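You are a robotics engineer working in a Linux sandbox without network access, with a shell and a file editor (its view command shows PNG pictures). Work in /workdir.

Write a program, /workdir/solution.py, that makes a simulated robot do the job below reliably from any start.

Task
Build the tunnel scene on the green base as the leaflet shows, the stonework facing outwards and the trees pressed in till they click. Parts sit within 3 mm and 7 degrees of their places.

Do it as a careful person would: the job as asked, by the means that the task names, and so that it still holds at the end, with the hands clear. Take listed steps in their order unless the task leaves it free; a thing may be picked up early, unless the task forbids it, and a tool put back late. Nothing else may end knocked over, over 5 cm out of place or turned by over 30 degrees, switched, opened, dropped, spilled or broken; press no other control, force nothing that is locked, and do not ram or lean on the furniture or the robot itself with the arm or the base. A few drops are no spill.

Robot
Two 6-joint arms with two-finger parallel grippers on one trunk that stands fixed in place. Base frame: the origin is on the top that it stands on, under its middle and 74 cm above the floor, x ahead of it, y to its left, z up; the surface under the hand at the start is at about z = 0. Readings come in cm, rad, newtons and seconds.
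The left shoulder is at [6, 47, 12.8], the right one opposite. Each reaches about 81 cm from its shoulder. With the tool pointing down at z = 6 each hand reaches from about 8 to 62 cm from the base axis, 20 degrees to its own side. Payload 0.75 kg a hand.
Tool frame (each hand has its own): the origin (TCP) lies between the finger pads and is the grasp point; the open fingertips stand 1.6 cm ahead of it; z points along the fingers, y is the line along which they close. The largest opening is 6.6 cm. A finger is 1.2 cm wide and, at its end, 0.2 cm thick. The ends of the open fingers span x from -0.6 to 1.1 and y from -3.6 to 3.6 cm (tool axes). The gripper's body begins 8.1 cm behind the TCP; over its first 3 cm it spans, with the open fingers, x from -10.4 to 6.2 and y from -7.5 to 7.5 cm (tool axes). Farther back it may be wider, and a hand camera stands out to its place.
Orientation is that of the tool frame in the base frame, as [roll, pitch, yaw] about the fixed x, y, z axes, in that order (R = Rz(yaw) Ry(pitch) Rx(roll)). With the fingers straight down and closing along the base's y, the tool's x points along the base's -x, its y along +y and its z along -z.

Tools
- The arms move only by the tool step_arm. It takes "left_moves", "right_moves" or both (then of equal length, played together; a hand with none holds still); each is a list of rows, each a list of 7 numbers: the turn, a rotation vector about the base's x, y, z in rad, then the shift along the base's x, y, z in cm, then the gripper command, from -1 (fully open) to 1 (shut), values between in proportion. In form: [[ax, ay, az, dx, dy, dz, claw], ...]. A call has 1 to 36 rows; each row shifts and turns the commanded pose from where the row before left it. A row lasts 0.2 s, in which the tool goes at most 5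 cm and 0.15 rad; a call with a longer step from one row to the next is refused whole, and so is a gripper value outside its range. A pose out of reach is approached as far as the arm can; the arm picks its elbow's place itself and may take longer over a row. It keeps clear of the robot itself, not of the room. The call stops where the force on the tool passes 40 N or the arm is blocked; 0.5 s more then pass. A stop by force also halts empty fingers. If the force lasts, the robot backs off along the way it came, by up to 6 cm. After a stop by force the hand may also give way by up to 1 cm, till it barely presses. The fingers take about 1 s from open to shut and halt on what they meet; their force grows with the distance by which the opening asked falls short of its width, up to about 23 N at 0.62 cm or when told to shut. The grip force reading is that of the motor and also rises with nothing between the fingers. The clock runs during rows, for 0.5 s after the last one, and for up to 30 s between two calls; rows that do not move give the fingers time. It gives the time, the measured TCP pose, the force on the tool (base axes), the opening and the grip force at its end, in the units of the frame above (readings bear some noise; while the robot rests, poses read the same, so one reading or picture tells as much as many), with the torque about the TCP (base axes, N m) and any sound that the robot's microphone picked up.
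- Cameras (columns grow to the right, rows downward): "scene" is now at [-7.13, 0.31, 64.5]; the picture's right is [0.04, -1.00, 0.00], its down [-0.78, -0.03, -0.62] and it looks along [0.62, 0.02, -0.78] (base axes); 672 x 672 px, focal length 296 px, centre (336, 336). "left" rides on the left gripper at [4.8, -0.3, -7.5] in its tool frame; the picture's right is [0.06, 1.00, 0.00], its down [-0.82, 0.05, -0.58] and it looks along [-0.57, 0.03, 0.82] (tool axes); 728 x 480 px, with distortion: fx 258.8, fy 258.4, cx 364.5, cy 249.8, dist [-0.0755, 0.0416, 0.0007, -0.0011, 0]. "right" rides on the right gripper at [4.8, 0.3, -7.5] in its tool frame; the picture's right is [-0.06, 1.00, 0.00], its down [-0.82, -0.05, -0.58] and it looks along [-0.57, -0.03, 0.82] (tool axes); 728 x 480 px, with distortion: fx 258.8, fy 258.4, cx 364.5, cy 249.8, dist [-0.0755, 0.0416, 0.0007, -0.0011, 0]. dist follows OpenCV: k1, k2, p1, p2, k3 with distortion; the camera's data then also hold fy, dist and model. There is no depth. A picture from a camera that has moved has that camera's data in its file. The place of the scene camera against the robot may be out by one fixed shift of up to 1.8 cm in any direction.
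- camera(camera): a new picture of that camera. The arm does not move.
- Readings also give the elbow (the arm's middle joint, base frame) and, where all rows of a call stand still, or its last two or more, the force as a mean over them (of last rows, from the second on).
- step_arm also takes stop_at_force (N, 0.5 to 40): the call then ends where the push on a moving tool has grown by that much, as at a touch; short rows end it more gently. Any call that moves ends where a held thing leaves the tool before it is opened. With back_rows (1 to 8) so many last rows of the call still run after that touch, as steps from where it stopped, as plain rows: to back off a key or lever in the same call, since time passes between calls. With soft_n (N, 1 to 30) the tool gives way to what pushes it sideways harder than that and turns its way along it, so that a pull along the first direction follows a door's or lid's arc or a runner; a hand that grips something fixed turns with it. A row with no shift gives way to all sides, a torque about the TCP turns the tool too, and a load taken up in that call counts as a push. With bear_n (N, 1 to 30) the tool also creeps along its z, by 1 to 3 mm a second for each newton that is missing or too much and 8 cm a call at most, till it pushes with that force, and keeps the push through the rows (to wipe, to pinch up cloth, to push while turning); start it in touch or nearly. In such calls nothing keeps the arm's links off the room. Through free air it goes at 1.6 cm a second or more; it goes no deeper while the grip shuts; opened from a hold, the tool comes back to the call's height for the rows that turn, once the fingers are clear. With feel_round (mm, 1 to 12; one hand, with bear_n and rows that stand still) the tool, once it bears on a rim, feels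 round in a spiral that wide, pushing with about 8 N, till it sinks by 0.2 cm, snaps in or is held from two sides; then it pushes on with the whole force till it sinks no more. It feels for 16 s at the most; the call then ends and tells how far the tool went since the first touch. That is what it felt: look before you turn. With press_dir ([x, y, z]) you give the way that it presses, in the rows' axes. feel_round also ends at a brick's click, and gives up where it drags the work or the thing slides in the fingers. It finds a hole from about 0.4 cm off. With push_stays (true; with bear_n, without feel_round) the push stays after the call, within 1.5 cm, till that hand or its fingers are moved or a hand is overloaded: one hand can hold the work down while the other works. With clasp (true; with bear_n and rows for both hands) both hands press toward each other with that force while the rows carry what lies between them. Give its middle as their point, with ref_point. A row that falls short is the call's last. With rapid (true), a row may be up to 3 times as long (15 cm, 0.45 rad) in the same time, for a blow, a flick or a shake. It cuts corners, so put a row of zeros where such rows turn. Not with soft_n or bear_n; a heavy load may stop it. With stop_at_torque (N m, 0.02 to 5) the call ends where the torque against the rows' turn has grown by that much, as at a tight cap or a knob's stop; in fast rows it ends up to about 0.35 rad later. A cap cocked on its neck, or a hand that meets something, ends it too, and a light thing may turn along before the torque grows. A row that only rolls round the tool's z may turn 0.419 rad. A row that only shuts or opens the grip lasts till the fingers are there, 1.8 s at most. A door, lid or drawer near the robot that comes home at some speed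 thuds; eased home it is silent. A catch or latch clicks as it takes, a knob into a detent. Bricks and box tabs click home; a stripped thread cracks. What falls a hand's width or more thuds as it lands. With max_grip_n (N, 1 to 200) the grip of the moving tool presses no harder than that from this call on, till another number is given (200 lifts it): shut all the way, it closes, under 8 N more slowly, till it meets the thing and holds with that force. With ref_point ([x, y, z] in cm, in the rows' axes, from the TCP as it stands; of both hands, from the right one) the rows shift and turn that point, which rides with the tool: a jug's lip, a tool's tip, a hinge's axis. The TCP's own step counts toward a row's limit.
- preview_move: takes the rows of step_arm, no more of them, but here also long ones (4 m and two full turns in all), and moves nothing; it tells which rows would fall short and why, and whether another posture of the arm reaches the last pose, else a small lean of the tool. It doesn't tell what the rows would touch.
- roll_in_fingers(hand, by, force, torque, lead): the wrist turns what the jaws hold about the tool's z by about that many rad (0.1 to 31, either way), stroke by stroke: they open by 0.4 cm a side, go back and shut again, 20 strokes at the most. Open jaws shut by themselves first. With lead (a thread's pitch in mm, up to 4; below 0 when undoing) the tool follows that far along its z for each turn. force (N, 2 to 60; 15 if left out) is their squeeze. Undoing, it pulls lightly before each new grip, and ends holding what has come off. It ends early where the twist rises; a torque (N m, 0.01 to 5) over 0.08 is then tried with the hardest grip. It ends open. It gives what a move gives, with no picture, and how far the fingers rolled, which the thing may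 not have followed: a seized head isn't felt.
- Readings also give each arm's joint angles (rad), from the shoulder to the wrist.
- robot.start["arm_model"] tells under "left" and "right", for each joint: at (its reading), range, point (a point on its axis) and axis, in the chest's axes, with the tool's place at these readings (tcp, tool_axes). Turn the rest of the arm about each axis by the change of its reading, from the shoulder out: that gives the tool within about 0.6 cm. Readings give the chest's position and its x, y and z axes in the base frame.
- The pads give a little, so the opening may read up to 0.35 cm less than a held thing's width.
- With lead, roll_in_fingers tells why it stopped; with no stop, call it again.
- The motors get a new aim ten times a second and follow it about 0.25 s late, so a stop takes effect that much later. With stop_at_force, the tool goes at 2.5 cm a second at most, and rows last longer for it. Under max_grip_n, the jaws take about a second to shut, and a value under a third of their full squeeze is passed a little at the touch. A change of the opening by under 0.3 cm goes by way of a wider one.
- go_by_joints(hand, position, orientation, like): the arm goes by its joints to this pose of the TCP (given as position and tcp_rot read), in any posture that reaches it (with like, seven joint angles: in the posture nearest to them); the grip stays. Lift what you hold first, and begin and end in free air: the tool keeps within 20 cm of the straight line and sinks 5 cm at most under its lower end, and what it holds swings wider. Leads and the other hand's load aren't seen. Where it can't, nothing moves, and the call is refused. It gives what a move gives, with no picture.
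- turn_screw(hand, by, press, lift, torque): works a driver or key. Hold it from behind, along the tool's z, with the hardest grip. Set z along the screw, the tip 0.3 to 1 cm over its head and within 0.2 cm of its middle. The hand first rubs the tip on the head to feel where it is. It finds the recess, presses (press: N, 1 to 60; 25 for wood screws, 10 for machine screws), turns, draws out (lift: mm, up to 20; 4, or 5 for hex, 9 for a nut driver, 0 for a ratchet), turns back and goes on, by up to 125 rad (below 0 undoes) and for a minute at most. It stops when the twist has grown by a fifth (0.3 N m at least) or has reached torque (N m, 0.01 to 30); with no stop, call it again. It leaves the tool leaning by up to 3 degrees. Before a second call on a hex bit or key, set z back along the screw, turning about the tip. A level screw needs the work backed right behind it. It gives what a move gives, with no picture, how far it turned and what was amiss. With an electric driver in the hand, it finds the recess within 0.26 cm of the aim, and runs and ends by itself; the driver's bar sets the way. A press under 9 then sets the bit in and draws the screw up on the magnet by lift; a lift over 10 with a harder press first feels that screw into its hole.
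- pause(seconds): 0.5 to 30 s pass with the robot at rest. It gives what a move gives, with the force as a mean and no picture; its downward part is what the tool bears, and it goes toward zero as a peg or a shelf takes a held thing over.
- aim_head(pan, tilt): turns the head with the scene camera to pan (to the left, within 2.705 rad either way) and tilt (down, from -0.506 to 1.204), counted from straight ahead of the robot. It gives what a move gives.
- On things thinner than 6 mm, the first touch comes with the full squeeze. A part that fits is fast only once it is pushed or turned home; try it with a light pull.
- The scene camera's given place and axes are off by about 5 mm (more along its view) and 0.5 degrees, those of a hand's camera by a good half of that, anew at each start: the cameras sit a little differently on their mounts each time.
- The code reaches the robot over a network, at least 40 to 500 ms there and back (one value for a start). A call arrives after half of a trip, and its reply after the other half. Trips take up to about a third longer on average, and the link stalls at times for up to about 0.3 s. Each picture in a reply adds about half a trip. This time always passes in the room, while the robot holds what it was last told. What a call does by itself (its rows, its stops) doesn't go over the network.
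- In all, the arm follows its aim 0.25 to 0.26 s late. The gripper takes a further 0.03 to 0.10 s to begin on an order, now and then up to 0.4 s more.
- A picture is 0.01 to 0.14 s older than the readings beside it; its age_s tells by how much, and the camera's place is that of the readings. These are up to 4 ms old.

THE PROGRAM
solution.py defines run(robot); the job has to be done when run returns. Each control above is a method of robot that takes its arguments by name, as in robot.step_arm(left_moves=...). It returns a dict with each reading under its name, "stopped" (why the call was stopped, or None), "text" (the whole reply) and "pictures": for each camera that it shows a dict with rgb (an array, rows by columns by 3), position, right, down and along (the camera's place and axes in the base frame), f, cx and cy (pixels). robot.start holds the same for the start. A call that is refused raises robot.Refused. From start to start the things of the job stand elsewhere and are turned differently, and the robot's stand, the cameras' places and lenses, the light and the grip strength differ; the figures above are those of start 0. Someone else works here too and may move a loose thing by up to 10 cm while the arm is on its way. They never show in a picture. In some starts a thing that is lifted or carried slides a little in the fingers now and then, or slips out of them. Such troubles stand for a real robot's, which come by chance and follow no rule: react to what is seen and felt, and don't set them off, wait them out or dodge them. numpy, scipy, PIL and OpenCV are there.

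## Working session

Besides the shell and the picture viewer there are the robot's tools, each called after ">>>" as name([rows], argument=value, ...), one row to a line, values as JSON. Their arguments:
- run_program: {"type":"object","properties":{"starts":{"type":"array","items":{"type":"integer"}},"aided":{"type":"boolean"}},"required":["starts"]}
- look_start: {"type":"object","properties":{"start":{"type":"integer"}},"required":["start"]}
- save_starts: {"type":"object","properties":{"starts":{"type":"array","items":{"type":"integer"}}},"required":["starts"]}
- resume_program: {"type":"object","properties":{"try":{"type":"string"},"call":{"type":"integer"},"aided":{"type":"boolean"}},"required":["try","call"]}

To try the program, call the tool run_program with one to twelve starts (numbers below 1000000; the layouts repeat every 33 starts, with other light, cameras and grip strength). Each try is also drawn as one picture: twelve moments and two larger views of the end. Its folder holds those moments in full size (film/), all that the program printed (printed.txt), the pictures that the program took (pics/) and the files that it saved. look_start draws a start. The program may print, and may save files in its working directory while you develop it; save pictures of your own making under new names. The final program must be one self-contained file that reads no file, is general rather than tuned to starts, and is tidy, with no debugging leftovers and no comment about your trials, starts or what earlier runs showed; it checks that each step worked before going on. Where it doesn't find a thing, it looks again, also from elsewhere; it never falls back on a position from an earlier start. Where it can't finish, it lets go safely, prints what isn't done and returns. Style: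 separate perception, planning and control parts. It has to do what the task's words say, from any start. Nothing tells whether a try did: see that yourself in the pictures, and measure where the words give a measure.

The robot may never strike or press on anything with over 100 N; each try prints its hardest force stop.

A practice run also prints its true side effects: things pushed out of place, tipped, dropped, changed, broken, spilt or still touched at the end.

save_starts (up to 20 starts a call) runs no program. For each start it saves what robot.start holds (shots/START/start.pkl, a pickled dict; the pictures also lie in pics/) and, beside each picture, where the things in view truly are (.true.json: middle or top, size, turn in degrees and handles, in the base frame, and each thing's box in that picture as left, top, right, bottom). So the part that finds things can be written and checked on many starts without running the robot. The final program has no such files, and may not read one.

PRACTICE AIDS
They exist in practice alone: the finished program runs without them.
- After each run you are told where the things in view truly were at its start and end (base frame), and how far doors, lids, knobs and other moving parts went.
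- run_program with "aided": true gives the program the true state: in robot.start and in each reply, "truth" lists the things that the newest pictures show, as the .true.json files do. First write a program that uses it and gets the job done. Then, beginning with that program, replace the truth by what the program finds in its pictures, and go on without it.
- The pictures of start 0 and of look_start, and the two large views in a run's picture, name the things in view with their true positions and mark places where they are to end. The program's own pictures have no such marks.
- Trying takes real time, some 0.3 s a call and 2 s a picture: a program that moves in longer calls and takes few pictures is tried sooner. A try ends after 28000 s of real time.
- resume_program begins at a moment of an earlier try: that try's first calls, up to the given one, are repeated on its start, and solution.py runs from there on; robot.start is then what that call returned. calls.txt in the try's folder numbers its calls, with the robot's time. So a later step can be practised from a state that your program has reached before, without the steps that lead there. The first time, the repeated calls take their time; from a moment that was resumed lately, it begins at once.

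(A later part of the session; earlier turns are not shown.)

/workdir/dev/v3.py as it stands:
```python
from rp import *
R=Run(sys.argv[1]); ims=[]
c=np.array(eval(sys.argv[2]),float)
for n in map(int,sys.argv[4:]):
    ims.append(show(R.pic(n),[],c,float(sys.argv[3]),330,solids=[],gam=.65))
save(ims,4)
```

View /workdir/v/a.png

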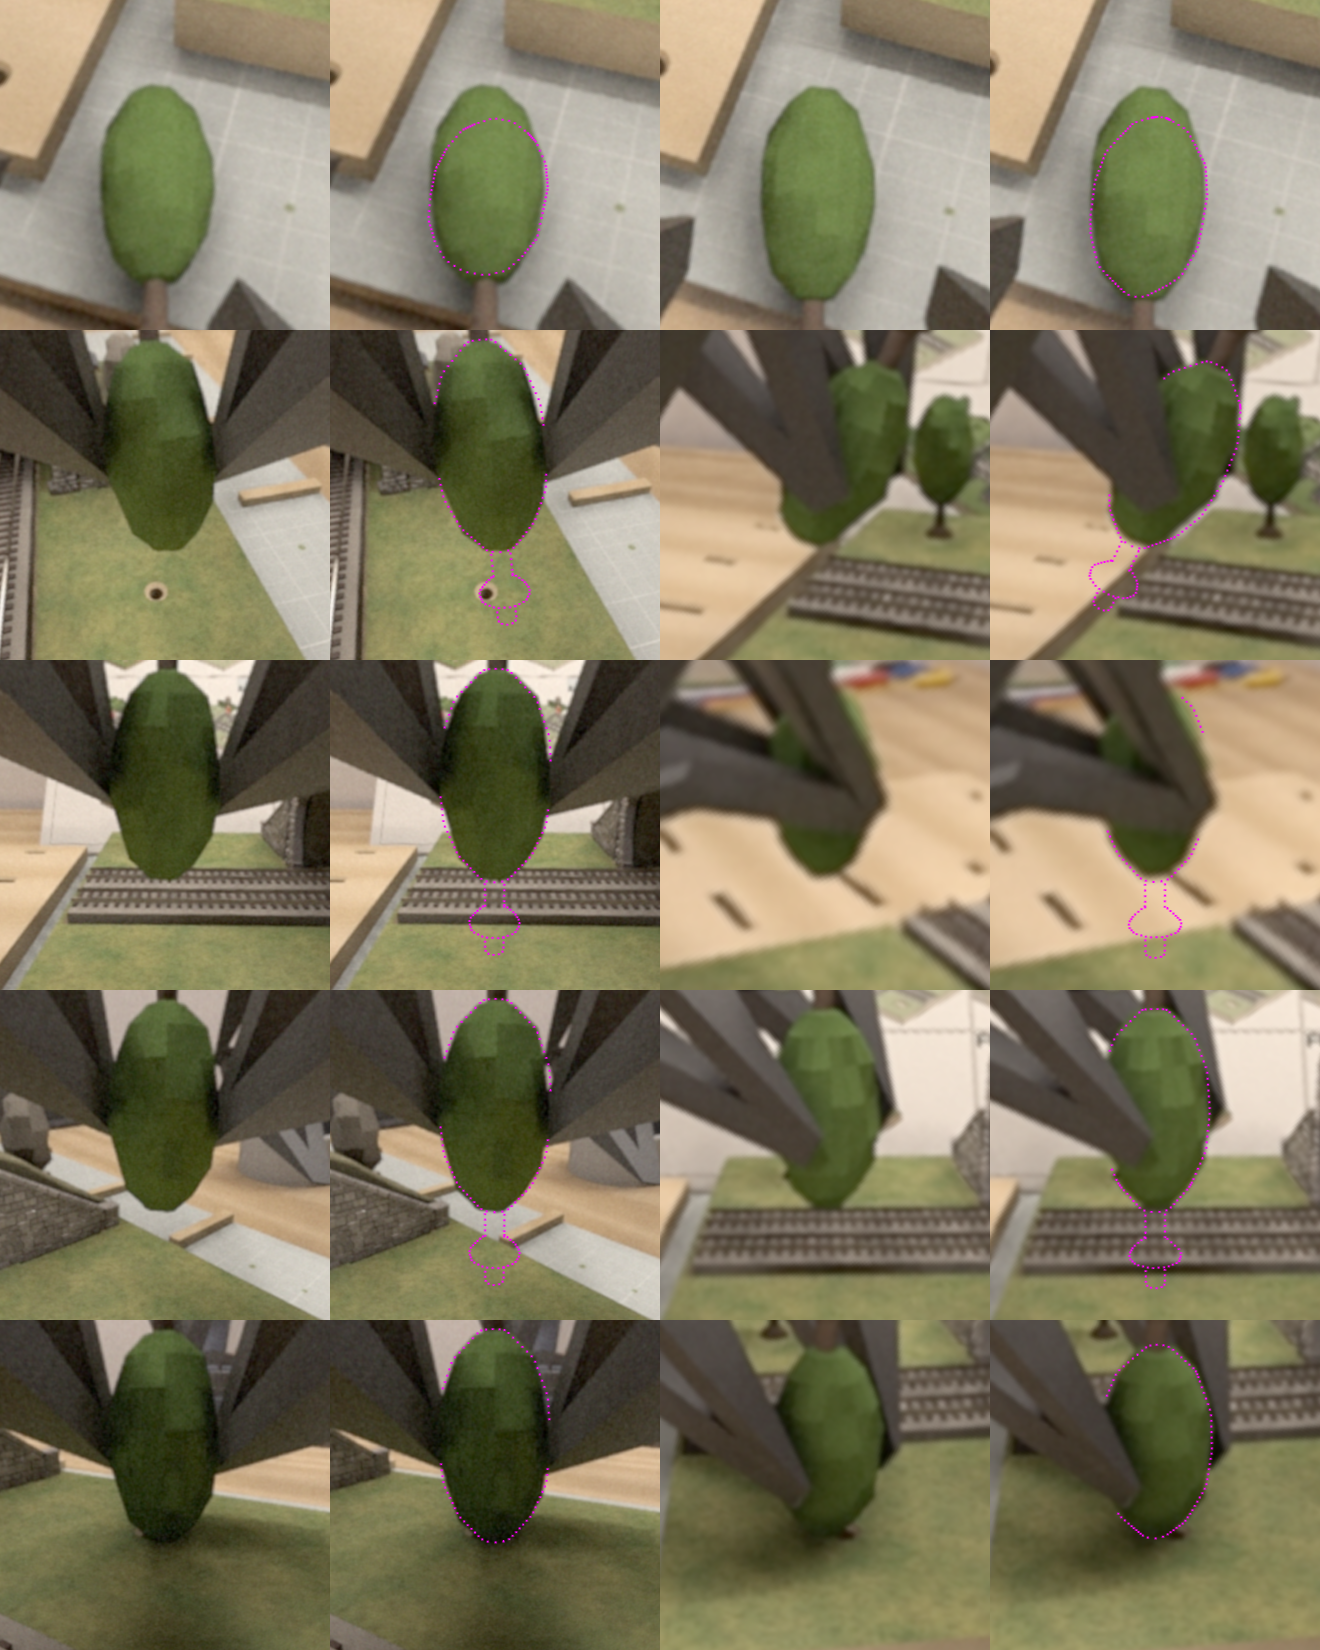

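```bash
cd /workdir; grep -n "tree" runs/031_start338/trace.txt | cut -c1-200 | head -30; cat src/e_parts.py
```

```text
40:  142    found tree [  3.72 -23.99  -2.49] [ -0.     0.11 -10.72] agr 0.85 sup 0.80 spill 0.00 pat 1.00 ext 98
50:  170    found tree [-14.67 -12.77  -2.96] [ 49.03  40.33 -68.79] agr 0.65 sup 0.79 spill 0.00 pat 1.00 ext 95
68:  205    found tree [-18.12 -23.49  -2.48] [  -0.56    0.81 -161.54] agr 0.84 sup 0.73 spill 0.00 pat 1.00 ext 94
575: 1476 plan tree [12.   7.8] ('right', 0, 'from', array([  3.72, -23.99,  -2.49]), 'to', array([11.99,  7.81,  0.02]), 'tilt 0', 'call', 663)
578: 1484    measure tree [191] agr 0.76 sup 0.91 spill 0.00 pat 1.00 ext 41 [-0.01 -0.01  0.01 -0.13 -0.27 -0.01]
584: 1508    measure tree [192, 193] agr 0.77 sup 0.76 spill 0.00 pat 1.00 ext 73 [ 0.   -0.01  0.12  0.04  0.1  -0.97]
589: 1518    measure tree [194, 195] agr 0.76 sup 0.74 spill 0.00 pat 1.00 ext 73 [ 0.04 -0.01 -0.   -0.06 -0.07 -0.01]
599: 1540    measure tree [196, 197] agr 0.83 sup 0.87 spill 0.00 pat 1.00 ext 84 [ 0.01 -0.01 -0.01 -0.03  0.14 -0.01]
602: 1553 plan tree [-11.5   7.5] ('left', 0, 'from', array([-18.12, -23.49,  -2.48]), 'to', array([-11.51,   7.5 ,   0.02]), 'tilt 0', 'call', 699)
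605: 1561    measure tree [199] agr 0.77 sup 0.87 spill 0.00 pat 1.00 ext 39 [-0.    0.01  0.01 -0.17 -0.01  0.01]
611: 1584    measure tree [200, 201] agr 0.80 sup 0.88 spill 0.00 pat 1.00 ext 79 [0.03 0.01 0.05 0.08 0.03 0.01]
616: 1592    measure tree [202, 203] agr 0.83 sup 0.87 spill 0.00 pat 1.00 ext 77 [ 0.01  0.    0.04  0.15 -0.05  0.02]
626: 1611    measure tree [204, 205] agr 0.84 sup 0.89 spill 0.00 pat 1.00 ext 85 [-0.02 -0.01  0.02  0.11 -0.07  0.04]
629: 1624 plan tree [-10.5  -7. ] ('left', 0, 'from', array([-14.67, -12.77,  -2.96]), 'to', array([-10.5 ,  -7.01,   0.03]), 'tilt 15', 'call', 732)
632: 1633    measure tree [207] agr 0.58 sup 0.95 spill 0.04 pat 1.00 ext 41 [ 0.09  0.1  -0.06  3.66  1.74  6.93]
633: 1633 SETBACK the tree has shifted 
636: 1643 plan tree [-10.5  -7. ] ('left', 0, 'from', array([-14.58, -12.67,  -3.02]), 'to', array([-10.5 ,  -6.99,   0.03]), 'tilt 30', 'call', 738)
639: 1653    measure tree [209] agr 0.59 sup 0.96 spill 0.02 pat 1.00 ext 45 [-0.13  0.05  0.02  2.08 -2.21  3.08]
645: 1682    measure tree [210, 211] agr 0.54 sup 0.63 spill 0.00 pat 1.00 ext 117 [-2.07  0.19  0.57  1.54 25.37  1.7 ]
646: 1682 SETBACK the tree has slipped in the fingers 
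647: 1682 plan tree [-10.5  -7. ] ('left', 0, 'from', array([-14.72, -12.63,  -3.01]), 'to', array([-10.5 ,  -7.01,   0.03]), 'tilt 55', 'call', 753)
650: 1704    measure tree [212, 213] agr 0.51 sup 0.07 spill 0.00 pat 1.00 ext 92 [ 0.01 -0.06 -0.   -0.03  0.1   0.02]
651: 1704 SETBACK the tree can't be made out in the hand 
652: 1704 plan tree [-10.5  -7. ] ('left', 0, 'from', array([-14.72, -12.63,  -3.01]), 'to', array([-10.5 ,  -7.01,   0.03]), 'tilt 55', 'call', 758)
655: 1717    measure tree [214, 215] agr 0.48 sup 0.09 spill 0.00 pat 1.00 ext 100 [ 0.   -0.04  0.01 -0.09  0.16  0.02]
656: 1717 SETBACK the tree can't be made out in the hand 
657: 1717 plan tree [-10.5  -7. ] ('left', 0, 'from', array([-14.72, -12.63,  -3.01]), 'to', array([-10.52,  -7.01,   0.03]), 'tilt 55', 'call', 763)
660: 1742    measure tree [216, 217] agr 0.55 sup 0.48 spill 0.00 pat 1.00 ext 123 [ 0.02  0.02 -0.03  0.18 -0.1  -0.  ]
665: 1749    measure tree [218, 219] agr 0.51 sup 0.51 spill 0.00 pat 1.00 ext 119 [ 0.04  0.09 -0.01  0.82 -1.04  0.07]
670: 1755    measure tree [220, 221] agr 0.65 sup 0.68 spill 0.00 pat 1.00 ext 82 [-0.03  0.01 -0.01  0.21  0.1   0.03]


# ======================================================================================
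# Perception: finding and measuring the parts
# ======================================================================================

DIRECTIONS = unit(np.array([v for v in product(range(-2, 3), repeat=3) if 2 in np.abs(v)], float))
RIGHT_ANGLES = Rotation.create_group("O").as_matrix()
ATTITUDES = np.concatenate([turn(yaw * Z) @ RIGHT_ANGLES for yaw in np.arange(4) * np.pi / 8])
LOOSE = spread_of(0.4, 0.1)  # the doubt about a pose that has been found by colours alone


@cache
class Skin:
    """Patches that cover a shape's surface, and from which directions the shape itself doesn't hide them."""

    def __init__(self, shape, samples=20000):
        triangles = np.concatenate([hull.points[hull.simplices] for hull in shape.hulls])
        normals = np.concatenate([hull.equations[:, :3] for hull in shape.hulls])
        materials = np.repeat(shape.materials, [hull.nsimplex for hull in shape.hulls])
        areas = length(np.cross(triangles[:, 1] - triangles[:, 0], triangles[:, 2] - triangles[:, 0])) / 2
        face = RANDOM.choice(len(areas), samples, p=areas / areas.sum())
        points = np.einsum("nk,nkc->nc", RANDOM.dirichlet((1, 1, 1), samples), triangles[face])
        outside = shape.distance(points + 0.01 * normals[face]) > 0
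        points, face = points[outside], face[outside]
        size = np.sqrt(areas.sum() * outside.mean() / 150)
        keys = np.column_stack([np.round(points / size), np.round(normals[face] * 0.9), materials[face]])
        keys, patch, counts = np.unique(keys, axis=0, return_inverse=True, return_counts=True)
        sums = np.column_stack([np.bincount(patch, column) for column in np.hstack([points, normals[face]]).T])
        self.points = (sums[:, :3] / counts[:, None]).astype(np.float32)
        self.areas = (sums[:, 3:] * areas.sum() / samples).astype(np.float32)
        self.materials = keys[:, -1].astype(int)
        self.open = np.array([shape.cast(eye, self.points - eye)[0] > 0.99 for eye in 50 * DIRECTIONS])
        self.open |= DIRECTIONS @ unit(self.areas).T < 0.1


class View:
    """A square cut from a picture around some place.

    For each cell and material, `gain` tells from -1 to 1 how much the colour speaks for that material and
    against the solids that are known to be there.
    """

    def __init__(self, picture, solids, centre, radius, cells=128):
        self.picture, self.solids, self.cells = picture, solids, cells
        along = unit(centre - picture.eye)
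        right = unit(np.cross(picture.pose[:3, 1], along))
        self.pose = pose(picture.eye, np.column_stack([right, np.cross(along, right), along]))
        self.pitch = 2 * radius / length(centre - picture.eye) / cells
        span = (np.arange(cells) - (cells - 1) / 2) * self.pitch
        self.rays = grid(span, span, 1.0).reshape(-1, 3) @ self.pose[:3, :3].T
        depth, known = (a.reshape(cells, cells) for a in cast(solids + picture.robot_solids, picture.eye, self.rays))
        pixels = picture.project(picture.eye + self.rays).reshape(cells, cells, 2)
        tints = picture.tints(picture.sample(pixels))
        likeness = np.array([np.maximum(-3.5 * np.log1p(tint_misfit(tints, material) / 6), -5) for material in TINTS])
        background = np.max([np.where(widened(known == material, 1), likeness[material], -5) for material in TINTS], 0)
        telling = picture.frames(pixels) & (known != MOTLEY) & (known >= 0)
        telling[[0, -1], :] = telling[:, [0, -1]] = False
        self.gain = np.clip((likeness - background) / 2, -1, 1) * telling
        self.depth, self.known = np.where(telling, depth, 0).astype(np.float32), known

    def cell(self, local):
        """Row and column for points in the view's own axes."""
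        scale = np.float32(1 / self.pitch) / np.maximum(local[..., 2], 0.1)
        return tuple(np.clip(local[..., k] * scale + self.cells / 2, 0, self.cells - 1).astype(int) for k in (1, 0))

    def score(self, shape, poses):
        """Roughly the gain over a shape's outline, in square cm, for each of many poses."""
        skin, relative = Skin(shape), (inverse(self.pose) @ poses).astype(np.float32)
        local = apply(relative, skin.points)
        cell = self.cell(local)
        toward = unit(inverse(relative)[:, :3, 3] - shape.middle).astype(np.float32)
        shown = np.maximum(toward @ skin.areas.T, 0) * skin.open[(toward @ DIRECTIONS.T).argmax(1)]
        return (shown * self.gain[(skin.materials, *cell)] * (local[..., 2] < self.depth[cell] + 0.2)).sum(1)

    def density(self, shape, points):
        """How much of the surroundings of each point has the shape's colours."""
        local = apply(inverse(self.pose), points)
        blur = 0.35 * shape.radius / np.median(local[:, 2]) / self.pitch
        colour = cv2.GaussianBlur(np.maximum(self.gain[main_materials(shape)].max(0), 0), (0, 0), blur)
        return colour[self.cell(local)] * (local[:, 2] < self.depth[self.cell(local)])

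    def cover(self, shape, T):
        """Gain and area inside a shape's outline, then those of a band around it, in square cm."""
        depth, material = (a.reshape(self.depth.shape) for a in cast([(shape, T)], self.picture.eye, self.rays))
        size = self.pitch * length(apply(T, shape.middle) - self.picture.eye)
        inside = (depth < self.depth + 0.05) & (self.known != material)
        band = widened(material >= 0, 0.7 / size) & ~widened(material >= 0, 0.25 / size) & (self.depth > 0)
        beside = self.gain[main_materials(shape)].max(0)[band] > 0.5
        return np.array([self.gain[(material[inside], *np.nonzero(inside))].sum(), inside.sum(),
                         beside.sum(), band.sum()]) * size ** 2


def widened(mask, cells):
    return cv2.dilate(mask.astype(np.uint8), np.ones((2 * round(cells) + 1,) * 2, np.uint8)) > 0


@cache
def main_materials(shape):
    areas = np.bincount(Skin(shape).materials, length(Skin(shape).areas))
    return np.flatnonzero(areas > 0.25 * areas.sum())


def pattern_evidence(kind, T, pictures, solids):
    """Above zero where the pictures show a part's patterned face on the side on which the pose has it.

    A pattern makes the brightness ripple along the face by more than the grain does, which the hue shows.
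    """
    face, through = kind.pattern[0].reshape(-1, 3), kind.pattern[1]
    evidence = 0.0
    for picture in pictures:
        toward = apply(inverse(T), picture.eye) - face.mean(0)
        facing = -unit(through) @ unit(toward)
        points = face if facing > 0 else face + through
        points = points[picture.sees(apply(T, points), solids)]
        if len(points) > 15:
            pixels = np.array([picture.project(apply(T, points + step * X)) for step in (-0.28, 0, 0.28)])
            grain, _, ripple = np.median(abs(np.diff(picture.tints(picture.sample(pixels)), 2, axis=0)[0]), 0)
            clarity = np.clip((abs(facing) * picture.focal[0] / length(toward) - 2.5) / 3, 0, 1)
            weight = np.sign(facing) * clarity * min(1.5 * len(points) / len(face), 1)
            evidence += weight * np.clip(np.log(ripple / (0.02 + 2.2 * grain) + 1e-6), -1, 1)
    return evidence


class Sighting:
    """A part's pose as fitted to some views, with the measures of how well it explains them."""

    def __init__(self, kind, views, expected, spread, start=None):
        pictures, solids = [view.picture for view in views], views[0].solids
        fit = Fit(kind.shape, pictures, solids, expected, spread, (7, 5, 4, 3, 2), start)
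        self.pose, self.spread, self.agreement, self.extent = fit.pose, fit.spread, fit.agreement, fit.extent
        gain, self.area, beside, band = sum(view.cover(kind.shape, self.pose) for view in views)
        self.support, self.spill = gain / max(self.area, 1), beside / max(band, 1)
        self.pattern = pattern_evidence(kind, self.pose, pictures, solids) if kind.pattern else 1.0
        self.quality = self.agreement + 0.5 * (self.support - self.spill)
        self.present = self.agreement > 0.4 and self.agreement + self.support > 0.68
        self.merit = (gain - beside) * (0.5 + self.agreement) * (1 + 0.2 * np.tanh(self.pattern))


def climb(shape, views, poses, spread, rounds=9):
    """Improves many poses at once by ever smaller random steps, drops the worse ones and gives the best first."""
    jolt = np.linalg.cholesky(spread).T
    for k in range(rounds):
        steps = RANDOM.normal(size=(len(poses), max(8, 200 // len(poses)), 6)) @ jolt * 0.8 ** k
        steps[:, 0] = 0
        tried = nudged(poses[:, None] @ pose(shape.middle), steps) @ pose(-shape.middle)
        scores = sum(view.score(shape, tried.reshape(-1, 4, 4)) for view in views).reshape(len(poses), -1)
        kept = np.argsort(-scores.max(1))[:max(6, int(0.72 * len(poses)))]
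        poses = tried[kept, scores.argmax(1)[kept]]
    return poses


def displacement(kind, A, B):
    """How far the corners of a part lie apart at two poses, at the most."""
    if kind.symmetry > 2:
        return length(apply(A, kind.shape.corners * Z) - apply(B, kind.shape.corners * Z)).max()
    twins = B @ pose(rotation=spin(Z, np.arange(kind.symmetry) * 2 * np.pi / kind.symmetry))
    return length(apply(A, kind.shape.corners) - apply(twins, kind.shape.corners)).max(1).min()


def sits_at(kind, T, seat):
    """Whether a part at some pose is well within what the task allows for a seat; it can't truly be lower."""
    off = np.maximum(apply(T, kind.shape.middle) - apply(seat, kind.shape.middle), (-np.inf, -np.inf, 0))
    on_rim = kind is TRACK and abs(off @ seat[:3, 1]) > 0.12
    return not on_rim and length(off) < 0.25 and T[2, 2] > np.cos(4.5 * DEG) and displacement(kind, T, seat) < 0.55


def leans_at(kind, T, seat):
    """Whether a part is a portal that stands in a seat, but has tipped against the side of its slot."""
    tipped = [seat @ pose(-0.6 * Z, spin(X, lean)) @ pose(0.6 * Z) for lean in (-LEAN, LEAN)]
    return (kind is PORTAL and abs(T[:3, 2] @ seat[:3, 1]) > 0.45 * LEAN
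            and min(displacement(kind, T, leaning) for leaning in tipped) < 0.65)


def distinct(kind, poses, count):
    """The first so many of the poses that differ clearly from one another."""
    kept = []
    for T in poses:
        if len(kept) < count and all(displacement(kind, T, other) > 0.2 * kind.shape.radius for other in kept):
            kept.append(T)
    return kept


def right_way_round(kind, views, sighting, trust=0.0):
    """A sighting, or one with the part turned by right angles if its merit is greater by the share `trust`."""
    turned = sighting.pose @ pose(kind.shape.middle, RIGHT_ANGLES) @ pose(-kind.shape.middle)
    turned = turned[np.argsort(-sum(view.score(kind.shape, turned) for view in views))]
    rival = max((Sighting(kind, views, T, LOOSE) for T in distinct(kind, [sighting.pose, *turned], 5)[1:]),
                key=lambda s: s.merit)
    better = rival.present and rival.merit > sighting.merit + trust * abs(sighting.merit)
    return rival if better else sighting


def find_part(kind, views, centre, radius, likely):
    """Searches views from several sides for a part near a place; gives a sighting or None.

    Some likely poses are tried first, then all attitudes. At a likely pose, a plate may face either way.
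    """
    shape = kind.shape

    def promising(poses):
        scores = sum(view.score(shape, poses) for view in views)
        return poses[scores > max(0.7 * scores.max(), len(views))]
< truncated lines 234-258 >
...body = apply(best.pose, shape.probes[shape.probes[:, 2] >= 0])
    possible = all(solid.distance(apply(inverse(T), body)).min() > -0.55 for solid, T in views[0].solids)
    return best if plain and possible and best.pattern > 0.1 else None


def views_of(shape, T, pictures, solids):
    """Views around a shape's expected place, from those pictures that have it before them."""
    centre = apply(T, shape.middle)
    return [View(picture, solids, centre, 1.15 * shape.radius + 2) for picture in pictures
            if picture.frames(picture.project(centre[None]), border=-60)[0]]


def measure_again(kind, views, expected, pivot, play, upsets, trust=0.03):
    """Measures a part that is likely to be where it is expected, but may have given way.

    `play` is the covariance of its giving way and `upsets` are some larger ways to do so, in the axes of `pivot`.
    Another pose is believed only if its quality is better by `trust`.
    """

    def spread_at(point):
        lever = np.block([[np.eye(3), -skew(point - pivot[:3, 3])], [np.zeros((3, 3)), np.eye(3)]])
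        lever = lever @ np.kron(np.eye(2), pivot[:3, :3])
        return lever @ play @ lever.T

    guesses = pivot @ upsets @ inverse(pivot) @ expected
    starts = climb(kind.shape, views, guesses, spread_at(apply(expected, kind.shape.middle)))
    spread = spread_at(expected[:3, 3])
    firm = Sighting(kind, views, expected, 0.03 * spread + spread_of(0.03, 0.005))
    moved = max((Sighting(kind, views, expected, 4 * spread, start) for start in (expected, *starts[::2])),
                key=lambda s: s.quality)
    return firm if firm.quality > moved.quality - trust else moved


def measure_held(kind, views, expected, tool, grip):
    """A held part may slide down or swing between the pads."""
    pad = tool @ pose((PAD_X, 0, FINGERTIP - grip.beyond))
    slips = [pose(drop * pad[2, :3] * (1, 0, 1), spin(Y, size ** 3))
             for size in np.linspace(-1, 1, 11) for drop in (0, -0.7)]
    play = spread_of((0.25, 0.06, 0.25), (0.04, 0.12, 0.04))
    if grip.flat:
        play, held = spread_of((0.25, 0.015, 0.25), (0.004, 0.12, 0.003)), inverse(pad) @ expected
        across = held[:3, :3] @ grip.axis
        held = pose(rotation=swing(across, np.sign(across[1]) * Y)) @ held
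        expected = pad @ shifted(held, -apply(held, grip.point) * Y)
    return measure_again(kind, views, expected, pad, play, np.array(slips))


def measure_resting(kind, views, expected, seated):
    """A part at rest may have shifted or may lean. A seated one is less likely to, and a seated wall least."""
    leans = pose(-0.6 * Z, spin(X, np.array([-LEAN, 0, LEAN] * 2))) @ pose(0.6 * Z)
    trust = (0.14 if kind in WALLS else 0.08) if seated else 0.03
    return measure_again(kind, views, expected, expected, spread_of(0.15, 0.05), leans, trust)


def strange_spots(picture, solids, kinds):
    """The places, largest first, where a picture shows colours of the given kinds that nothing known explains."""
    view = View(picture, solids, apply(picture.pose, Z), 1.15, cells=400)
    materials = np.concatenate([main_materials(kind.shape) for kind in kinds])
    strange = (view.gain[materials].max(0) > 0.5) & ~widened(view.known == ROBOT, 2)
    strange = cv2.GaussianBlur(strange.astype(np.float32), (0, 0), 1.0) > 0.55
    count, labels = cv2.connectedComponents(strange.astype(np.uint8))
    spots = []
    for label in range(1, count):
        cells = np.flatnonzero(labels == label)
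        depth, rays = view.depth.ravel()[cells], view.rays[cells]
        area = ((depth * view.pitch) ** 2 / length(rays)).sum()
        if area > 2.5:
            spots.append((area, picture.eye + (rays * depth[:, None] - unit(rays) * min(0.6 * area ** 0.5, 4)).mean(0)))
    return [place for _, place in sorted(spots, key=lambda spot: -spot[0])]


def spot_leaflet(picture):
    """The pose of the leaflet, which hides a stretch of the table behind the board."""
    xs = np.arange(-45, 45.1, 0.5)
    points = np.concatenate([grid(xs, np.array([14.3 + 0.58 * up]), TABLE_TOP + up) for up in (2, 4, 6)])
    tints = picture.tints(picture.sample(picture.project(points.reshape(-1, 3)).reshape(3, -1, 2)))
    paper = np.sign(tint_misfit(tints, WOOD) - 14) * picture.sees(points.reshape(-1, 3), []).reshape(3, -1)
    return flat_pose(xs[np.convolve(paper.sum(0), np.ones(85), "same").argmax()], 0)


# ======================================================================================
# Perception: what is known of the table
# ======================================================================================

@dataclass(eq=False)
class Part:
    kind: Kind
    pose: np.ndarray
    seat: np.ndarray = None  # set once it has been seen to sit there
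    certainty: float = 0.0  # all the evidence that its patterned face is on the side on which the pose has it

    def weigh(self, evidence):
        """Adds evidence. A plate with the stonework on its other side is its mirror twin, turned half round."""
        self.certainty += evidence
        if self.certainty < 0:
            self.kind, self.pose = MIRROR_TWINS[self.kind], self.pose @ flat_pose(0, 0, 0, np.pi)
            self.certainty = -self.certainty


@dataclass(eq=False)
class Grasp:
    grip: Grip
    pose: np.ndarray  # of the tool, in the part's axes
    lead: float  # how far the tool has to back off to be free of the part


@dataclass(eq=False)
class Hold:
    hand: str
    part: Part
    grasp: Grasp


class World:
    """The robot's belief about itself and the things on the table."""

    def __init__(self, calibration, arms):
        self.calibration, self.arms = calibration, arms
        self.parts, self.hold, self.leaflet = [], None, ORIGIN
        self.uncharted = True  # tall things may stand where none are known
        self.leads = []  # the places at which parts have gone missing
        self.clicked = []  # the seats in which a tree has been heard to take hold

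    def tool(self, hand):
        return self.calibration.tool(hand, self.arms[hand].q)

    def load(self, hand):
        return self.hold.part if self.hold and self.hold.hand == hand else None

    def pose_of(self, part):
        if self.hold and self.hold.part is part:
            return self.tool(self.hold.hand) @ inverse(self.hold.grasp.pose)
        return part.pose if part.seat is None else self.calibration.base() @ part.seat

    def lose(self, part):
        self.leads.append(self.pose_of(part)[:3, 3] * (1, 1, 0))
        self.parts.remove(part)
        if self.hold and self.hold.part is part:
            self.hold = None

    def unseat(self, part):
        part.pose, part.seat = self.pose_of(part), None

    def note_sound(self, hand, sound):
        """A tree snaps as it clicks in and pops if it comes loose again, in the hole nearest to the moving hand."""
        seat = min(TREE.seats, key=lambda seat: length(gap(self.calibration.base() @ seat, self.tool(hand))[:3]))
        self.clicked = [clicked for clicked in self.clicked if clicked is not seat] + [seat] * (sound != "pop")
        for part in self.parts:
            if part.seat is seat and not self.has_clicked(seat):
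                self.unseat(part)

    def has_clicked(self, seat):
        return any(seat is clicked for clicked in self.clicked)

    def loose_parts(self, kind=None):
        return [part for part in self.parts if part.seat is None and kind in (None, part.kind)]

    def surplus(self, kind):
        return sum(part.kind is kind for part in self.parts) - len(kind.seats)

    def in_doubt(self, part):
        """Whether a part is a plate that may yet turn out to have its stonework on the other side."""
        return part.kind in PLATES and (part.certainty < 0.7 or self.surplus(part.kind) > 0)

    def missing(self):
        """The kinds of which a part is unaccounted for, those that are easiest to tell first."""
        return [kind for kind in (HILL, SLOPE, HUT, TREE, TRACK, PORTAL, *WALLS) if self.surplus(kind) < 0]

    def open_steps(self):
        return [(kind, seat) for kind, seat in STEPS if not any(part.seat is seat for part in self.parts)]

    def ground(self):
        return [(TABLE, ORIGIN), (BOARD, ORIGIN), (BASE, self.calibration.base())]

    def fixtures(self):
        return ([(LEAFLET, self.leaflet), (MAST, self.calibration.trunk())]
                + [(shape, ORIGIN) for shape in (CABLES, *ROOM_WALLS)]
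                + [(FOOT, self.calibration.footing(hand)) for hand in HANDS])

    def things(self, but=None):
        return [(part.kind.shape, self.pose_of(part)) for part in self.parts if part is not but]

    def solids(self, but=None):
        return self.ground() + self.fixtures() + self.things(but)

    def arm(self, hand, q=None, opening=None):
        """The solids of an arm as it stands, or at other joint readings."""
        q = self.arms[hand].q if q is None else q
        opening = self.arms[hand].opening if opening is None else opening
        return arm_solids(self.calibration.footing(hand), q + self.calibration.joint_errors(hand), opening)


class Eyes:
    """Places pictures in the world by the base and the board, and reads the parts from them."""

    MAT_SAMPLES = grid(np.arange(-15.5, 32), np.arange(-17.5, -11.6), MAT_TOP).reshape(-1, 3)
    GRASS_SAMPLES = grid(np.arange(-14.0, 15), np.array([-10.4, -3.0, 3.0, 10.4]), 0.0).reshape(-1, 3)

    def __init__(self, world):
        self.world, self.calibration = world, world.calibration
        self.whites = {name: [] for name in (*HANDS, "scene")}
        self.jaws_seen = dict.fromkeys(HANDS, 0)

    def place(self, picture):
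        name, calibration, world = picture.name, self.calibration, self.world
        if name in HANDS:
            calibration.note_posture(picture)
        picture.pose = calibration.camera(picture)
        picture.white = np.median(self.whites[name] or [PLAIN_WHITE], 0)
        if name in HANDS and self.jaws_seen[name] < 3 and world.arms[name].opening > WIDE_OPEN - 0.05:
            tool = partial(calibration.tool, name, calibration.postures[name])
            self.jaws_seen[name] += calibration.observe(picture, JAWS, tool, [], (20, 10, 5, 3, 2), 0.02).trusted
        picture.robot_solids = self._robot_solids(name)
        self._find_base(picture)
        on_board = world.things() + [(BASE, calibration.base())]
        calibration.observe(picture, BOARD, lambda state: ORIGIN, on_board, (3, 2), 0.03)
        picture.robot_solids = self._robot_solids(name)
        self._find_white(picture)
        return picture

    def _robot_solids(self, camera):
        return [solid for hand in HANDS for solid in self.world.arm(hand) if hand != camera or solid[0] is not PALM]

    def _find_base(self, picture):
        """Fits the base's edges; if they aren't where they should be, searches for the base first."""
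        calibration, things = self.calibration, self.world.things()
        doubt = calibration.doubt(picture, calibration.base, BASE.points[::20])
        start = spot_base(picture, calibration.base(), 10, 10 * DEG, things)[0] if doubt > 8 else None
        reaches = [reach for reach in (14, 8, 5, 3, 2) if reach < 5 * doubt + 3.1]
        fit = calibration.observe(picture, BASE, calibration.base, things, reaches, 0.01, start)
        if not fit.trusted and fit.extent > 150 and doubt < 3:
            start, likeness = spot_base(picture, calibration.base(), 11, 30 * DEG, things)
            fit = Fit(BASE, [picture], things, start, spread_of((0.3, 0.3, 0.01), (0.001, 0.001, 0.03)), (8, 5, 3, 2))
            if likeness > 0.3 and fit.agreement > 0.55:
                calibration.loosen_base(length(gap(fit.pose, calibration.base()) * np.repeat([1, 12], 3)))
                calibration.observe(picture, BASE, calibration.base, things, (3, 2), 0.01, fit.pose)

    def _find_white(self, picture):
        solids = self.world.solids()
        mat, grass = (points[picture.sees(points, solids)] for points in (self.MAT_SAMPLES, self.GRASS_SAMPLES))
        if len(mat) > 30 and len(grass) > 30:
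            mat, grass = (picture.tints(picture.sample(picture.project(points)[None]))[0] for points in (mat, grass))
            offset = np.float32([*np.median(mat, 0)[:2], np.percentile(grass[:, 2], 60) + 0.4])
            self.whites[picture.name].append(picture.white + offset)
            picture.white = np.median(self.whites[picture.name], 0)

    def discover(self, pictures, centre):
        """Adds to the world all missing parts that the pictures show near a place."""
        views = None
        for kind in self.world.missing():
            likely = [*kind.perches, *(self.calibration.base() @ seat for seat in kind.seats)]
            while kind in self.world.missing() and len(pictures) > 1:
                views = views or [View(picture, self.world.solids(), centre, 14, cells=192) for picture in pictures]
                sighting = find_part(kind, views, centre, 7.5, likely)
                if not sighting:
                    break
                self.world.parts.append(Part(kind, sighting.pose))
                self.world.parts[-1].weigh(sighting.pattern)
                views = None

    def read_faces(self, pictures):
        """Measures the doubtful plates whose faces some pictures show, and learns which side has the stonework."""
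        for plate in filter(self.world.in_doubt, self.world.loose_parts()):
            sighting = self.measure(plate, pictures)
            if sighting and sighting.present and abs(sighting.pattern) > 0.1:
                plate.pose = sighting.pose
                plate.weigh(sighting.pattern)

    def has_vanished(self, part, picture):
        """Whether a picture plainly shows that a part is no longer at its place."""
        shape, T = part.kind.shape, self.world.pose_of(part)
        view = View(picture, self.world.solids(but=part), apply(T, shape.middle), shape.radius + 1, cells=48)
        gain, area = view.cover(shape, T)[:2]
        return area > 4 and gain < 0.1 * area

    def measure(self, part, pictures):
        """A sighting of a known part near its believed pose, or None if the pictures show too little of that place."""
        expected, hold = self.world.pose_of(part), self.world.hold
        views = views_of(part.kind.shape, expected, pictures, self.world.solids(but=part))
        if sum(view.cover(part.kind.shape, expected)[1] for view in views) < 1:
            return None
        if hold and hold.part is part:
            return measure_held(part.kind, views, expected, self.world.tool(hold.hand), hold.grasp.grip)
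        seated = any(sits_at(part.kind, expected, self.calibration.base() @ seat) for seat in part.kind.seats)
        sighting = measure_resting(part.kind, views, expected, seated)
        if part.seat is None and sighting.present:
            turned = right_way_round(part.kind, views, sighting, 0.15 if part.kind.pattern else 0.05)
            if turned is not sighting:
                sighting, part.certainty = turned, 0.0
        return sighting
```

```bash
cd /workdir; sed -n 186,222p src/e_parts.py; sed -n 36,70p runs/031_start338/trace.txt | cut -c1-200; cat dev/t104.py; grep -n "TREE" src/b_kit.py
```

```text
    turned = sighting.pose @ pose(kind.shape.middle, RIGHT_ANGLES) @ pose(-kind.shape.middle)
    turned = turned[np.argsort(-sum(view.score(kind.shape, turned) for view in views))]
    rival = max((Sighting(kind, views, T, LOOSE) for T in distinct(kind, [sighting.pose, *turned], 5)[1:]),
                key=lambda s: s.merit)
    better = rival.present and rival.merit > sighting.merit + trust * abs(sighting.merit)
    return rival if better else sighting


def find_part(kind, views, centre, radius, likely):
    """Searches views from several sides for a part near a place; gives a sighting or None.

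    Some likely poses are tried first, then all attitudes. At a likely pose, a plate may face either way.
    """
    shape = kind.shape

    def promising(poses):
        scores = sum(view.score(shape, poses) for view in views)
        return poses[scores > max(0.7 * scores.max(), len(views))]

    perches = np.array([T for T in likely if length((T[:3, 3] - centre)[:2]) < radius])
    if len(perches):
        sightings = [Sighting(kind, views, T, spread_of(0.1, 0.02)) for T in promising(perches)]
        sightings = [s for s in sightings
                     if s.agreement > 0.45 and s.support > 0.5 and (s.pattern > 0.1 or kind in PLATES)]
        if sightings:
            return max(sightings, key=lambda s: s.support * s.agreement)
    span = np.arange(-radius, radius + 0.1, 0.7)
    points = np.concatenate([grid(centre[0] + span, centre[1] + span, z).reshape(-1, 3)
                             for z in np.arange(TABLE_TOP + 0.4, 11, 0.7)])
    density = np.sort([view.density(shape, points) for view in views], 0)
    density = (density[-2] + density.mean(0)) / 2
    if density.max() < 0.15:
        return None
    poses = pose(points[density.argmax()], ATTITUDES) @ pose(-shape.middle)
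    poses = promising(climb(shape, views, poses, spread_of(0.17 * shape.radius, 0.2), rounds=12))
    if not len(poses):
        return None
  123 discover [-26.94   9.8    0.34] [20, 21]
  136       pic 22 right [ 10.08 -13.47  17.6 ] [('base', 0.83, 370), ('board', 0.41, 159)]
  142       pic 23 right [ -9.03 -14.65  19.94] [('base', 0.85, 381), ('board', 0.5, 105)]
  142 discover [ -0.33 -18.87   0.17] [22, 23, 13]
  142    found tree [  3.72 -23.99  -2.49] [ -0.     0.11 -10.72] agr 0.85 sup 0.80 spill 0.00 pat 1.00 ext 98
  142    found track [ -0.01 -15.88  -1.59] [ 0.74 -0.05  0.06] agr 0.82 sup 0.74 spill 0.06 pat 2.49 ext 619
  142 discover [ -0.33 -18.87   0.17] [22, 23]
  151       pic 24 right [41.62 18.27 18.35] [('base', 0.7, 492), ('board', 0.51, 214)]
  155       pic 25 right [28.23  6.36 21.02] [('base', 0.59, 76), ('board', 0.66, 60)]
  155 discover [33.94 14.05 -1.65] [24, 25, 13]
  155 discover [33.94 14.05 -1.65] [24, 25]
  165       pic 26 left [-27.04 -14.69  17.2 ] [('base', 0.71, 412), ('board', 0.75, 134)]
  170       pic 27 left [-12.91  -0.08  20.3 ] [('base', 0.8, 163), ('board', 0.62, 116)]
  170 discover [-21.    -6.31   0.52] [26, 27, 13]
  170    found tree [-14.67 -12.77  -2.96] [ 49.03  40.33 -68.79] agr 0.65 sup 0.79 spill 0.00 pat 1.00 ext 95
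  170    found right-hand wall [-20.52  -6.1   -1.06] [-0.01  0.01 -0.27] agr 0.80 sup 0.93 spill 0.01 pat 0.67 ext 142
  170    weigh  right-hand wall [-20.52  -6.1   -1.06] 0.67 -> 0.67
  170    found right-hand wall [-20.52  -1.15  -1.05] [-0.86 -0.33 -0.2 ] agr 0.84 sup 0.86 spill 0.02 pat 0.51 ext 138
  170    weigh  right-hand wall [-20.52  -1.15  -1.05] 0.51 -> 0.51
  170    found left-hand wall [-28.54  -6.11  -1.05] [-0.14  0.28  0.48] agr 0.76 sup 0.91 spill 0.00 pat 0.40 ext 135
  170    weigh  left-hand wall [-28.54  -6.11  -1.05] 0.40 -> 0.40
  170    found left-hand wall [-28.55  -1.11  -1.09] [-0.53  0.74  0.57] agr 0.82 sup 0.87 spill 0.00 pat 0.38 ext 108
  170    weigh  left-hand wall [-28.55  -1.11  -1.09] 0.38 -> 0.38
  170 discover [-21.    -6.31   0.52] [26, 27]
  182       pic 28 right [27.43 -7.96 19.08] [('base', 0.74, 325), ('board', 0.63, 106)]
  188       pic 29 right [25.81 16.6  19.86] [('base', 0.84, 684), ('board', 0.59, 227)]
  188 discover [21.58  1.34 -0.92] [28, 29, 13]
  188    found hut [21.64  1.43 -2.2 ] [ -0.46  -0.35 105.66] agr 0.77 sup 0.70 spill 0.00 pat 1.00 ext 128
  188 discover [21.58  1.34 -0.92] [28, 29]
  200       pic 30 left [-31.71 -21.07  17.86] [('base', 0.7, 242), ('board', 0.55, 222)]
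  205       pic 31 left [ -8.15 -22.55  20.09] [('base', 0.66, 123), ('board', 0.58, 131)]
  205 discover [-19.08 -22.55  -2.03] [30, 31, 13]
  205    found tree [-18.12 -23.49  -2.48] [  -0.56    0.81 -161.54] agr 0.84 sup 0.73 spill 0.00 pat 1.00 ext 94
  205 discover [-19.08 -22.55  -2.03] [30, 31]
  210       pic 32 left [-23.75  -7.21  17.38] [('base', 0.87, 188), ('board', 0.46, 104)]
"""replay the discoveries near the rack"""
from rp import *
for pat in sys.argv[1:]:
  for R in runs(pat):
    t0=R.tag('plan')[0]['t']; plates=[]; out=[]
    for e in R.tag('discover'):
        if e['t']>t0: break
        w=R.world(e['world']); w.parts=[p for p in w.parts if p.kind not in PLATES]+plates
        w.missing=lambda w=w:[k for k in PLATES if w.surplus(k)<0]
        if not w.missing(): break
        Eyes(w).discover([R.pic(n) for n in e['pics']],e['centre']); plates=[p for p in w.parts if p.kind in PLATES]
    print(R.name,len(plates),' '.join('%s%s%.2f'%(p.kind.name[0],'' if p.pose[0,0]>0.9 and min(length(T[:3,3]-p.pose[:3,3]) for T in p.kind.perches)<.4 and (p.kind is PORTAL or (p.kind is WALLS[1])==(p.pose[0,3]<-25)) else '*(%.2f,%.2f,%.2f,%.2f)'%(*p.pose[:3,3],p.pose[0,0]),p.certainty) for p in plates),flush=True)
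15:TREE_HOLES = ((12.0, 7.8), (-11.5, 7.5), (-10.5, -7.0))
27:    cuts += [lathe([(0.43, 0)], hole) for hole in TREE_HOLES]
183:    return Kind("tree", tree_shape(), [flat_pose(*hole) for hole in TREE_HOLES], TAB, way_in=[(0, 0, 2.6), (0, 0, TAB)],
189:TRACK, PORTAL, HILL, SLOPE, HUT, TREE = track_kind(), portal_kind(), hill_kind(), slope_kind(), hut_kind(), tree_kind()
193:STEPS = [(kind, kind.seats[k]) for kinds in ((TRACK,), (PORTAL,), WALLS, (HILL,), (SLOPE,), (HUT,), (TREE,))
```

```bash
cd /workdir; sed -n 222,232p src/e_parts.py; sed -n 172,188p src/b_kit.py; grep -h "found" runs/0{24,25,29,30,31}_*/trace.txt | grep tree | awk '{print}' | sed -E 's/.*found tree \[ *([-0-9.]+) +([-0-9.]+) +([-0-9.]+) *\] \[ *([-0-9.]+) +([-0-9.]+) +([-0-9.]+) *\] agr ([0-9.]+) sup ([-0-9.]+) spill ([0-9.]+).*/\3 \7 \8 \9/' | sort -n | awk '{printf "%s/%s/%s  ",$1,$2,$3} END{print ""}'; cd dev; ./py v3.py 031_338 "(-14,-14,-1)" 6 26 27 13 207
```

```text
        return None
    best = max((Sighting(kind, views, T, LOOSE) for T in distinct(kind, poses, 3)), key=lambda s: s.merit)
    best = right_way_round(kind, views, best)
    central = abs(apply(best.pose, shape.middle) - centre)[:2].max() < radius + 1.5
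    support, spill = (0.5, 0.25) if central else (0.8, 0.1)
    plain = best.agreement > 0.48 + 10 / max(best.extent, 1) and best.support > support and best.spill < spill
    body = apply(best.pose, shape.probes[shape.probes[:, 2] >= 0])
    possible = all(solid.distance(apply(inverse(T), body)).min() > -0.55 for solid, T in views[0].solids)
    return best if plain and possible and best.pattern > 0.1 else None


                grips=rock + [Grip((0, 0.8, 1.8), X, 5.76, 1)], rests=[Z, X, -X, -Y])


def hut_kind():
    return Kind("hut", hut_shape(), [flat_pose(*HUT_PLACE, -HUT_DEPTH)], HUT_DEPTH,
                way_in=[(0, 0, 2.0), (0, 0, HUT_DEPTH)],
                grips=[Grip((0, 0, 1.2), X, 3.05), Grip((0, 0, 1.2), Y, 2.3, 1), Grip((0, 0, 1.35), Z, 2.75, 7)],
                rests=[Z, X, -X, Y, -Y])


def tree_kind():
    return Kind("tree", tree_shape(), [flat_pose(*hole) for hole in TREE_HOLES], TAB, way_in=[(0, 0, 2.6), (0, 0, TAB)],
                grips=[Grip((0, 0, 3.8 + z), X, 2.55, 5 * abs(z), beyond=0.9, flat=False) for z in (0, -1, 1)]
                + [Grip((0, 0, -TAB), X, 0.55, 10, beyond=0.45, flat=False)],
                rests=[Y], perches=[flat_pose(x, -14, RACK_TOP) for x in (-30, -24.5, -19)], symmetry=24, clicks=True)


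-2.96/0.65/0.79  -2.57/0.80/0.82  -2.56/0.80/0.85  -2.56/0.81/0.80  -2.56/0.82/0.70  -2.55/0.83/0.72  -2.54/0.74/0.76  -2.54/0.86/0.68  -2.54/0.88/0.82  -2.53/0.80/0.74  -2.53/0.84/0.76  -2.52/0.77/0.77  -2.52/0.80/0.69  -2.52/0.82/0.72  -2.52/0.87/0.73  -2.52/0.88/0.63  -2.51/0.83/0.70  -2.51/0.83/0.76  -2.51/0.85/0.67  -2.51/0.85/0.75  -2.51/0.85/0.79  -2.51/0.86/0.75  -2.51/0.87/0.76  -2.51/0.89/0.69  -2.5/0.82/0.69  -2.5/0.83/0.74  -2.5/0.84/0.74  -2.5/0.84/0.76  -2.5/0.85/0.78  -2.49/0.76/0.78  -2.49/0.78/0.75  -2.49/0.78/0.79  -2.49/0.79/0.79  -2.49/0.80/0.74  -2.49/0.80/0.76  -2.49/0.81/0.75  -2.49/0.81/0.81  -2.49/0.82/0.70  -2.49/0.82/0.81  -2.49/0.83/0.69  -2.49/0.84/0.81  -2.49/0.84/0.83  -2.49/0.85/0.75  -2.49/0.85/0.76  -2.49/0.85/0.80  -2.49/0.86/0.73  -2.49/0.88/0.66  -2.48/0.81/0.71  -2.48/0.81/0.74  -2.48/0.82/0.77  -2.48/0.84/0.73  -2.48/0.84/0.74  -2.48/0.85/0.75  -2.48/0.86/0.74  -2.48/0.86/0.74  -2.48/0.88/0.70  -2.47/0.77/0.74  -2.47/0.78/0.80  -2.47/0.82/0.75  -2.47/0.84/0.76  -2.47/0.84/0.78  -2.47/0.86/0.70  -2.47/0.86/0.73  -2.47/0.88/0.76  -2.47/0.88/0.78  -2.47/0.89/0.72  -2.46/0.76/0.79  -2.46/0.77/0.77  -2.46/0.80/0.77  -2.46/0.81/0.76  -2.46/0.81/0.78  -2.46/0.83/0.79  -2.46/0.84/0.68  -2.46/0.84/0.76  -2.46/0.84/0.80  -2.46/0.85/0.74  -2.46/0.86/0.78  -2.46/0.87/0.70  -2.46/0.87/0.71  -2.46/0.87/0.76  -2.46/0.88/0.71  -2.46/0.88/0.77  -2.45/0.79/0.73  -2.45/0.82/0.77  -2.45/0.83/0.77  -2.45/0.84/0.77  -2.45/0.85/0.70  -2.45/0.90/0.75  -2.44/0.80/0.78  -2.44/0.81/0.77  -2.44/0.82/0.72  -2.44/0.84/0.68  -2.44/0.84/0.72  -2.44/0.84/0.74  -2.44/0.84/0.75  -2.44/0.84/0.75  -2.44/0.84/0.78  -2.44/0.87/0.73  -2.44/0.87/0.73  -2.44/0.87/0.74  -2.43/0.70/0.68  -2.43/0.80/0.78  -2.43/0.81/0.80  -2.43/0.85/0.68  -2.43/0.86/0.75  -2.43/0.87/0.71  -2.43/0.87/0.77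  -2.42/0.75/0.79  -2.42/0.82/0.75  -2.42/0.82/0.78  -2.42/0.83/0.75  -2.42/0.87/0.78  -2.41/0.85/0.78  -2.41/0.87/0.74  -2.08/0.87/0.83  -2.06/0.81/0.81  -2.06/0.84/0.82  -2.05/0.87/0.82  -2.04/0.88/0.72  -2.03/0.90/0.80  -2.03/0.92/0.77  -2.02/0.86/0.82  -2.01/0.88/0.84  -2./0.88/0.71  -1.99/0.87/0.73  -1.98/0.92/0.78  -1.96/0.84/0.82  -1.94/0.90/0.76  -1.93/0.89/0.80  -1.84/0.81/0.84  -1.62/0.83/0.80  -1.61/0.77/0.78  -0.97/0.86/0.74  -0.96/0.83/0.78  -0.96/0.87/0.76  -0.95/0.80/0.74  -0.95/0.86/0.75  -0.95/0.87/0.79  -0.95/0.88/0.83  -0.93/0.85/0.77  -0.93/0.88/0.78  -0.93/0.88/0.80  -0.92/0.85/0.78  -0.92/0.89/0.76  -0.92/0.89/0.77  -0.91/0.81/0.77  -0.91/0.85/0.80  -0.91/0.89/0.77  -0.9/0.79/0.70  -0.88/0.87/0.77  -0.87/0.79/0.78  -0.87/0.82/0.78  -0.85/0.90/0.75  -0.75/0.82/0.80  -0.72/0.83/0.79  
```

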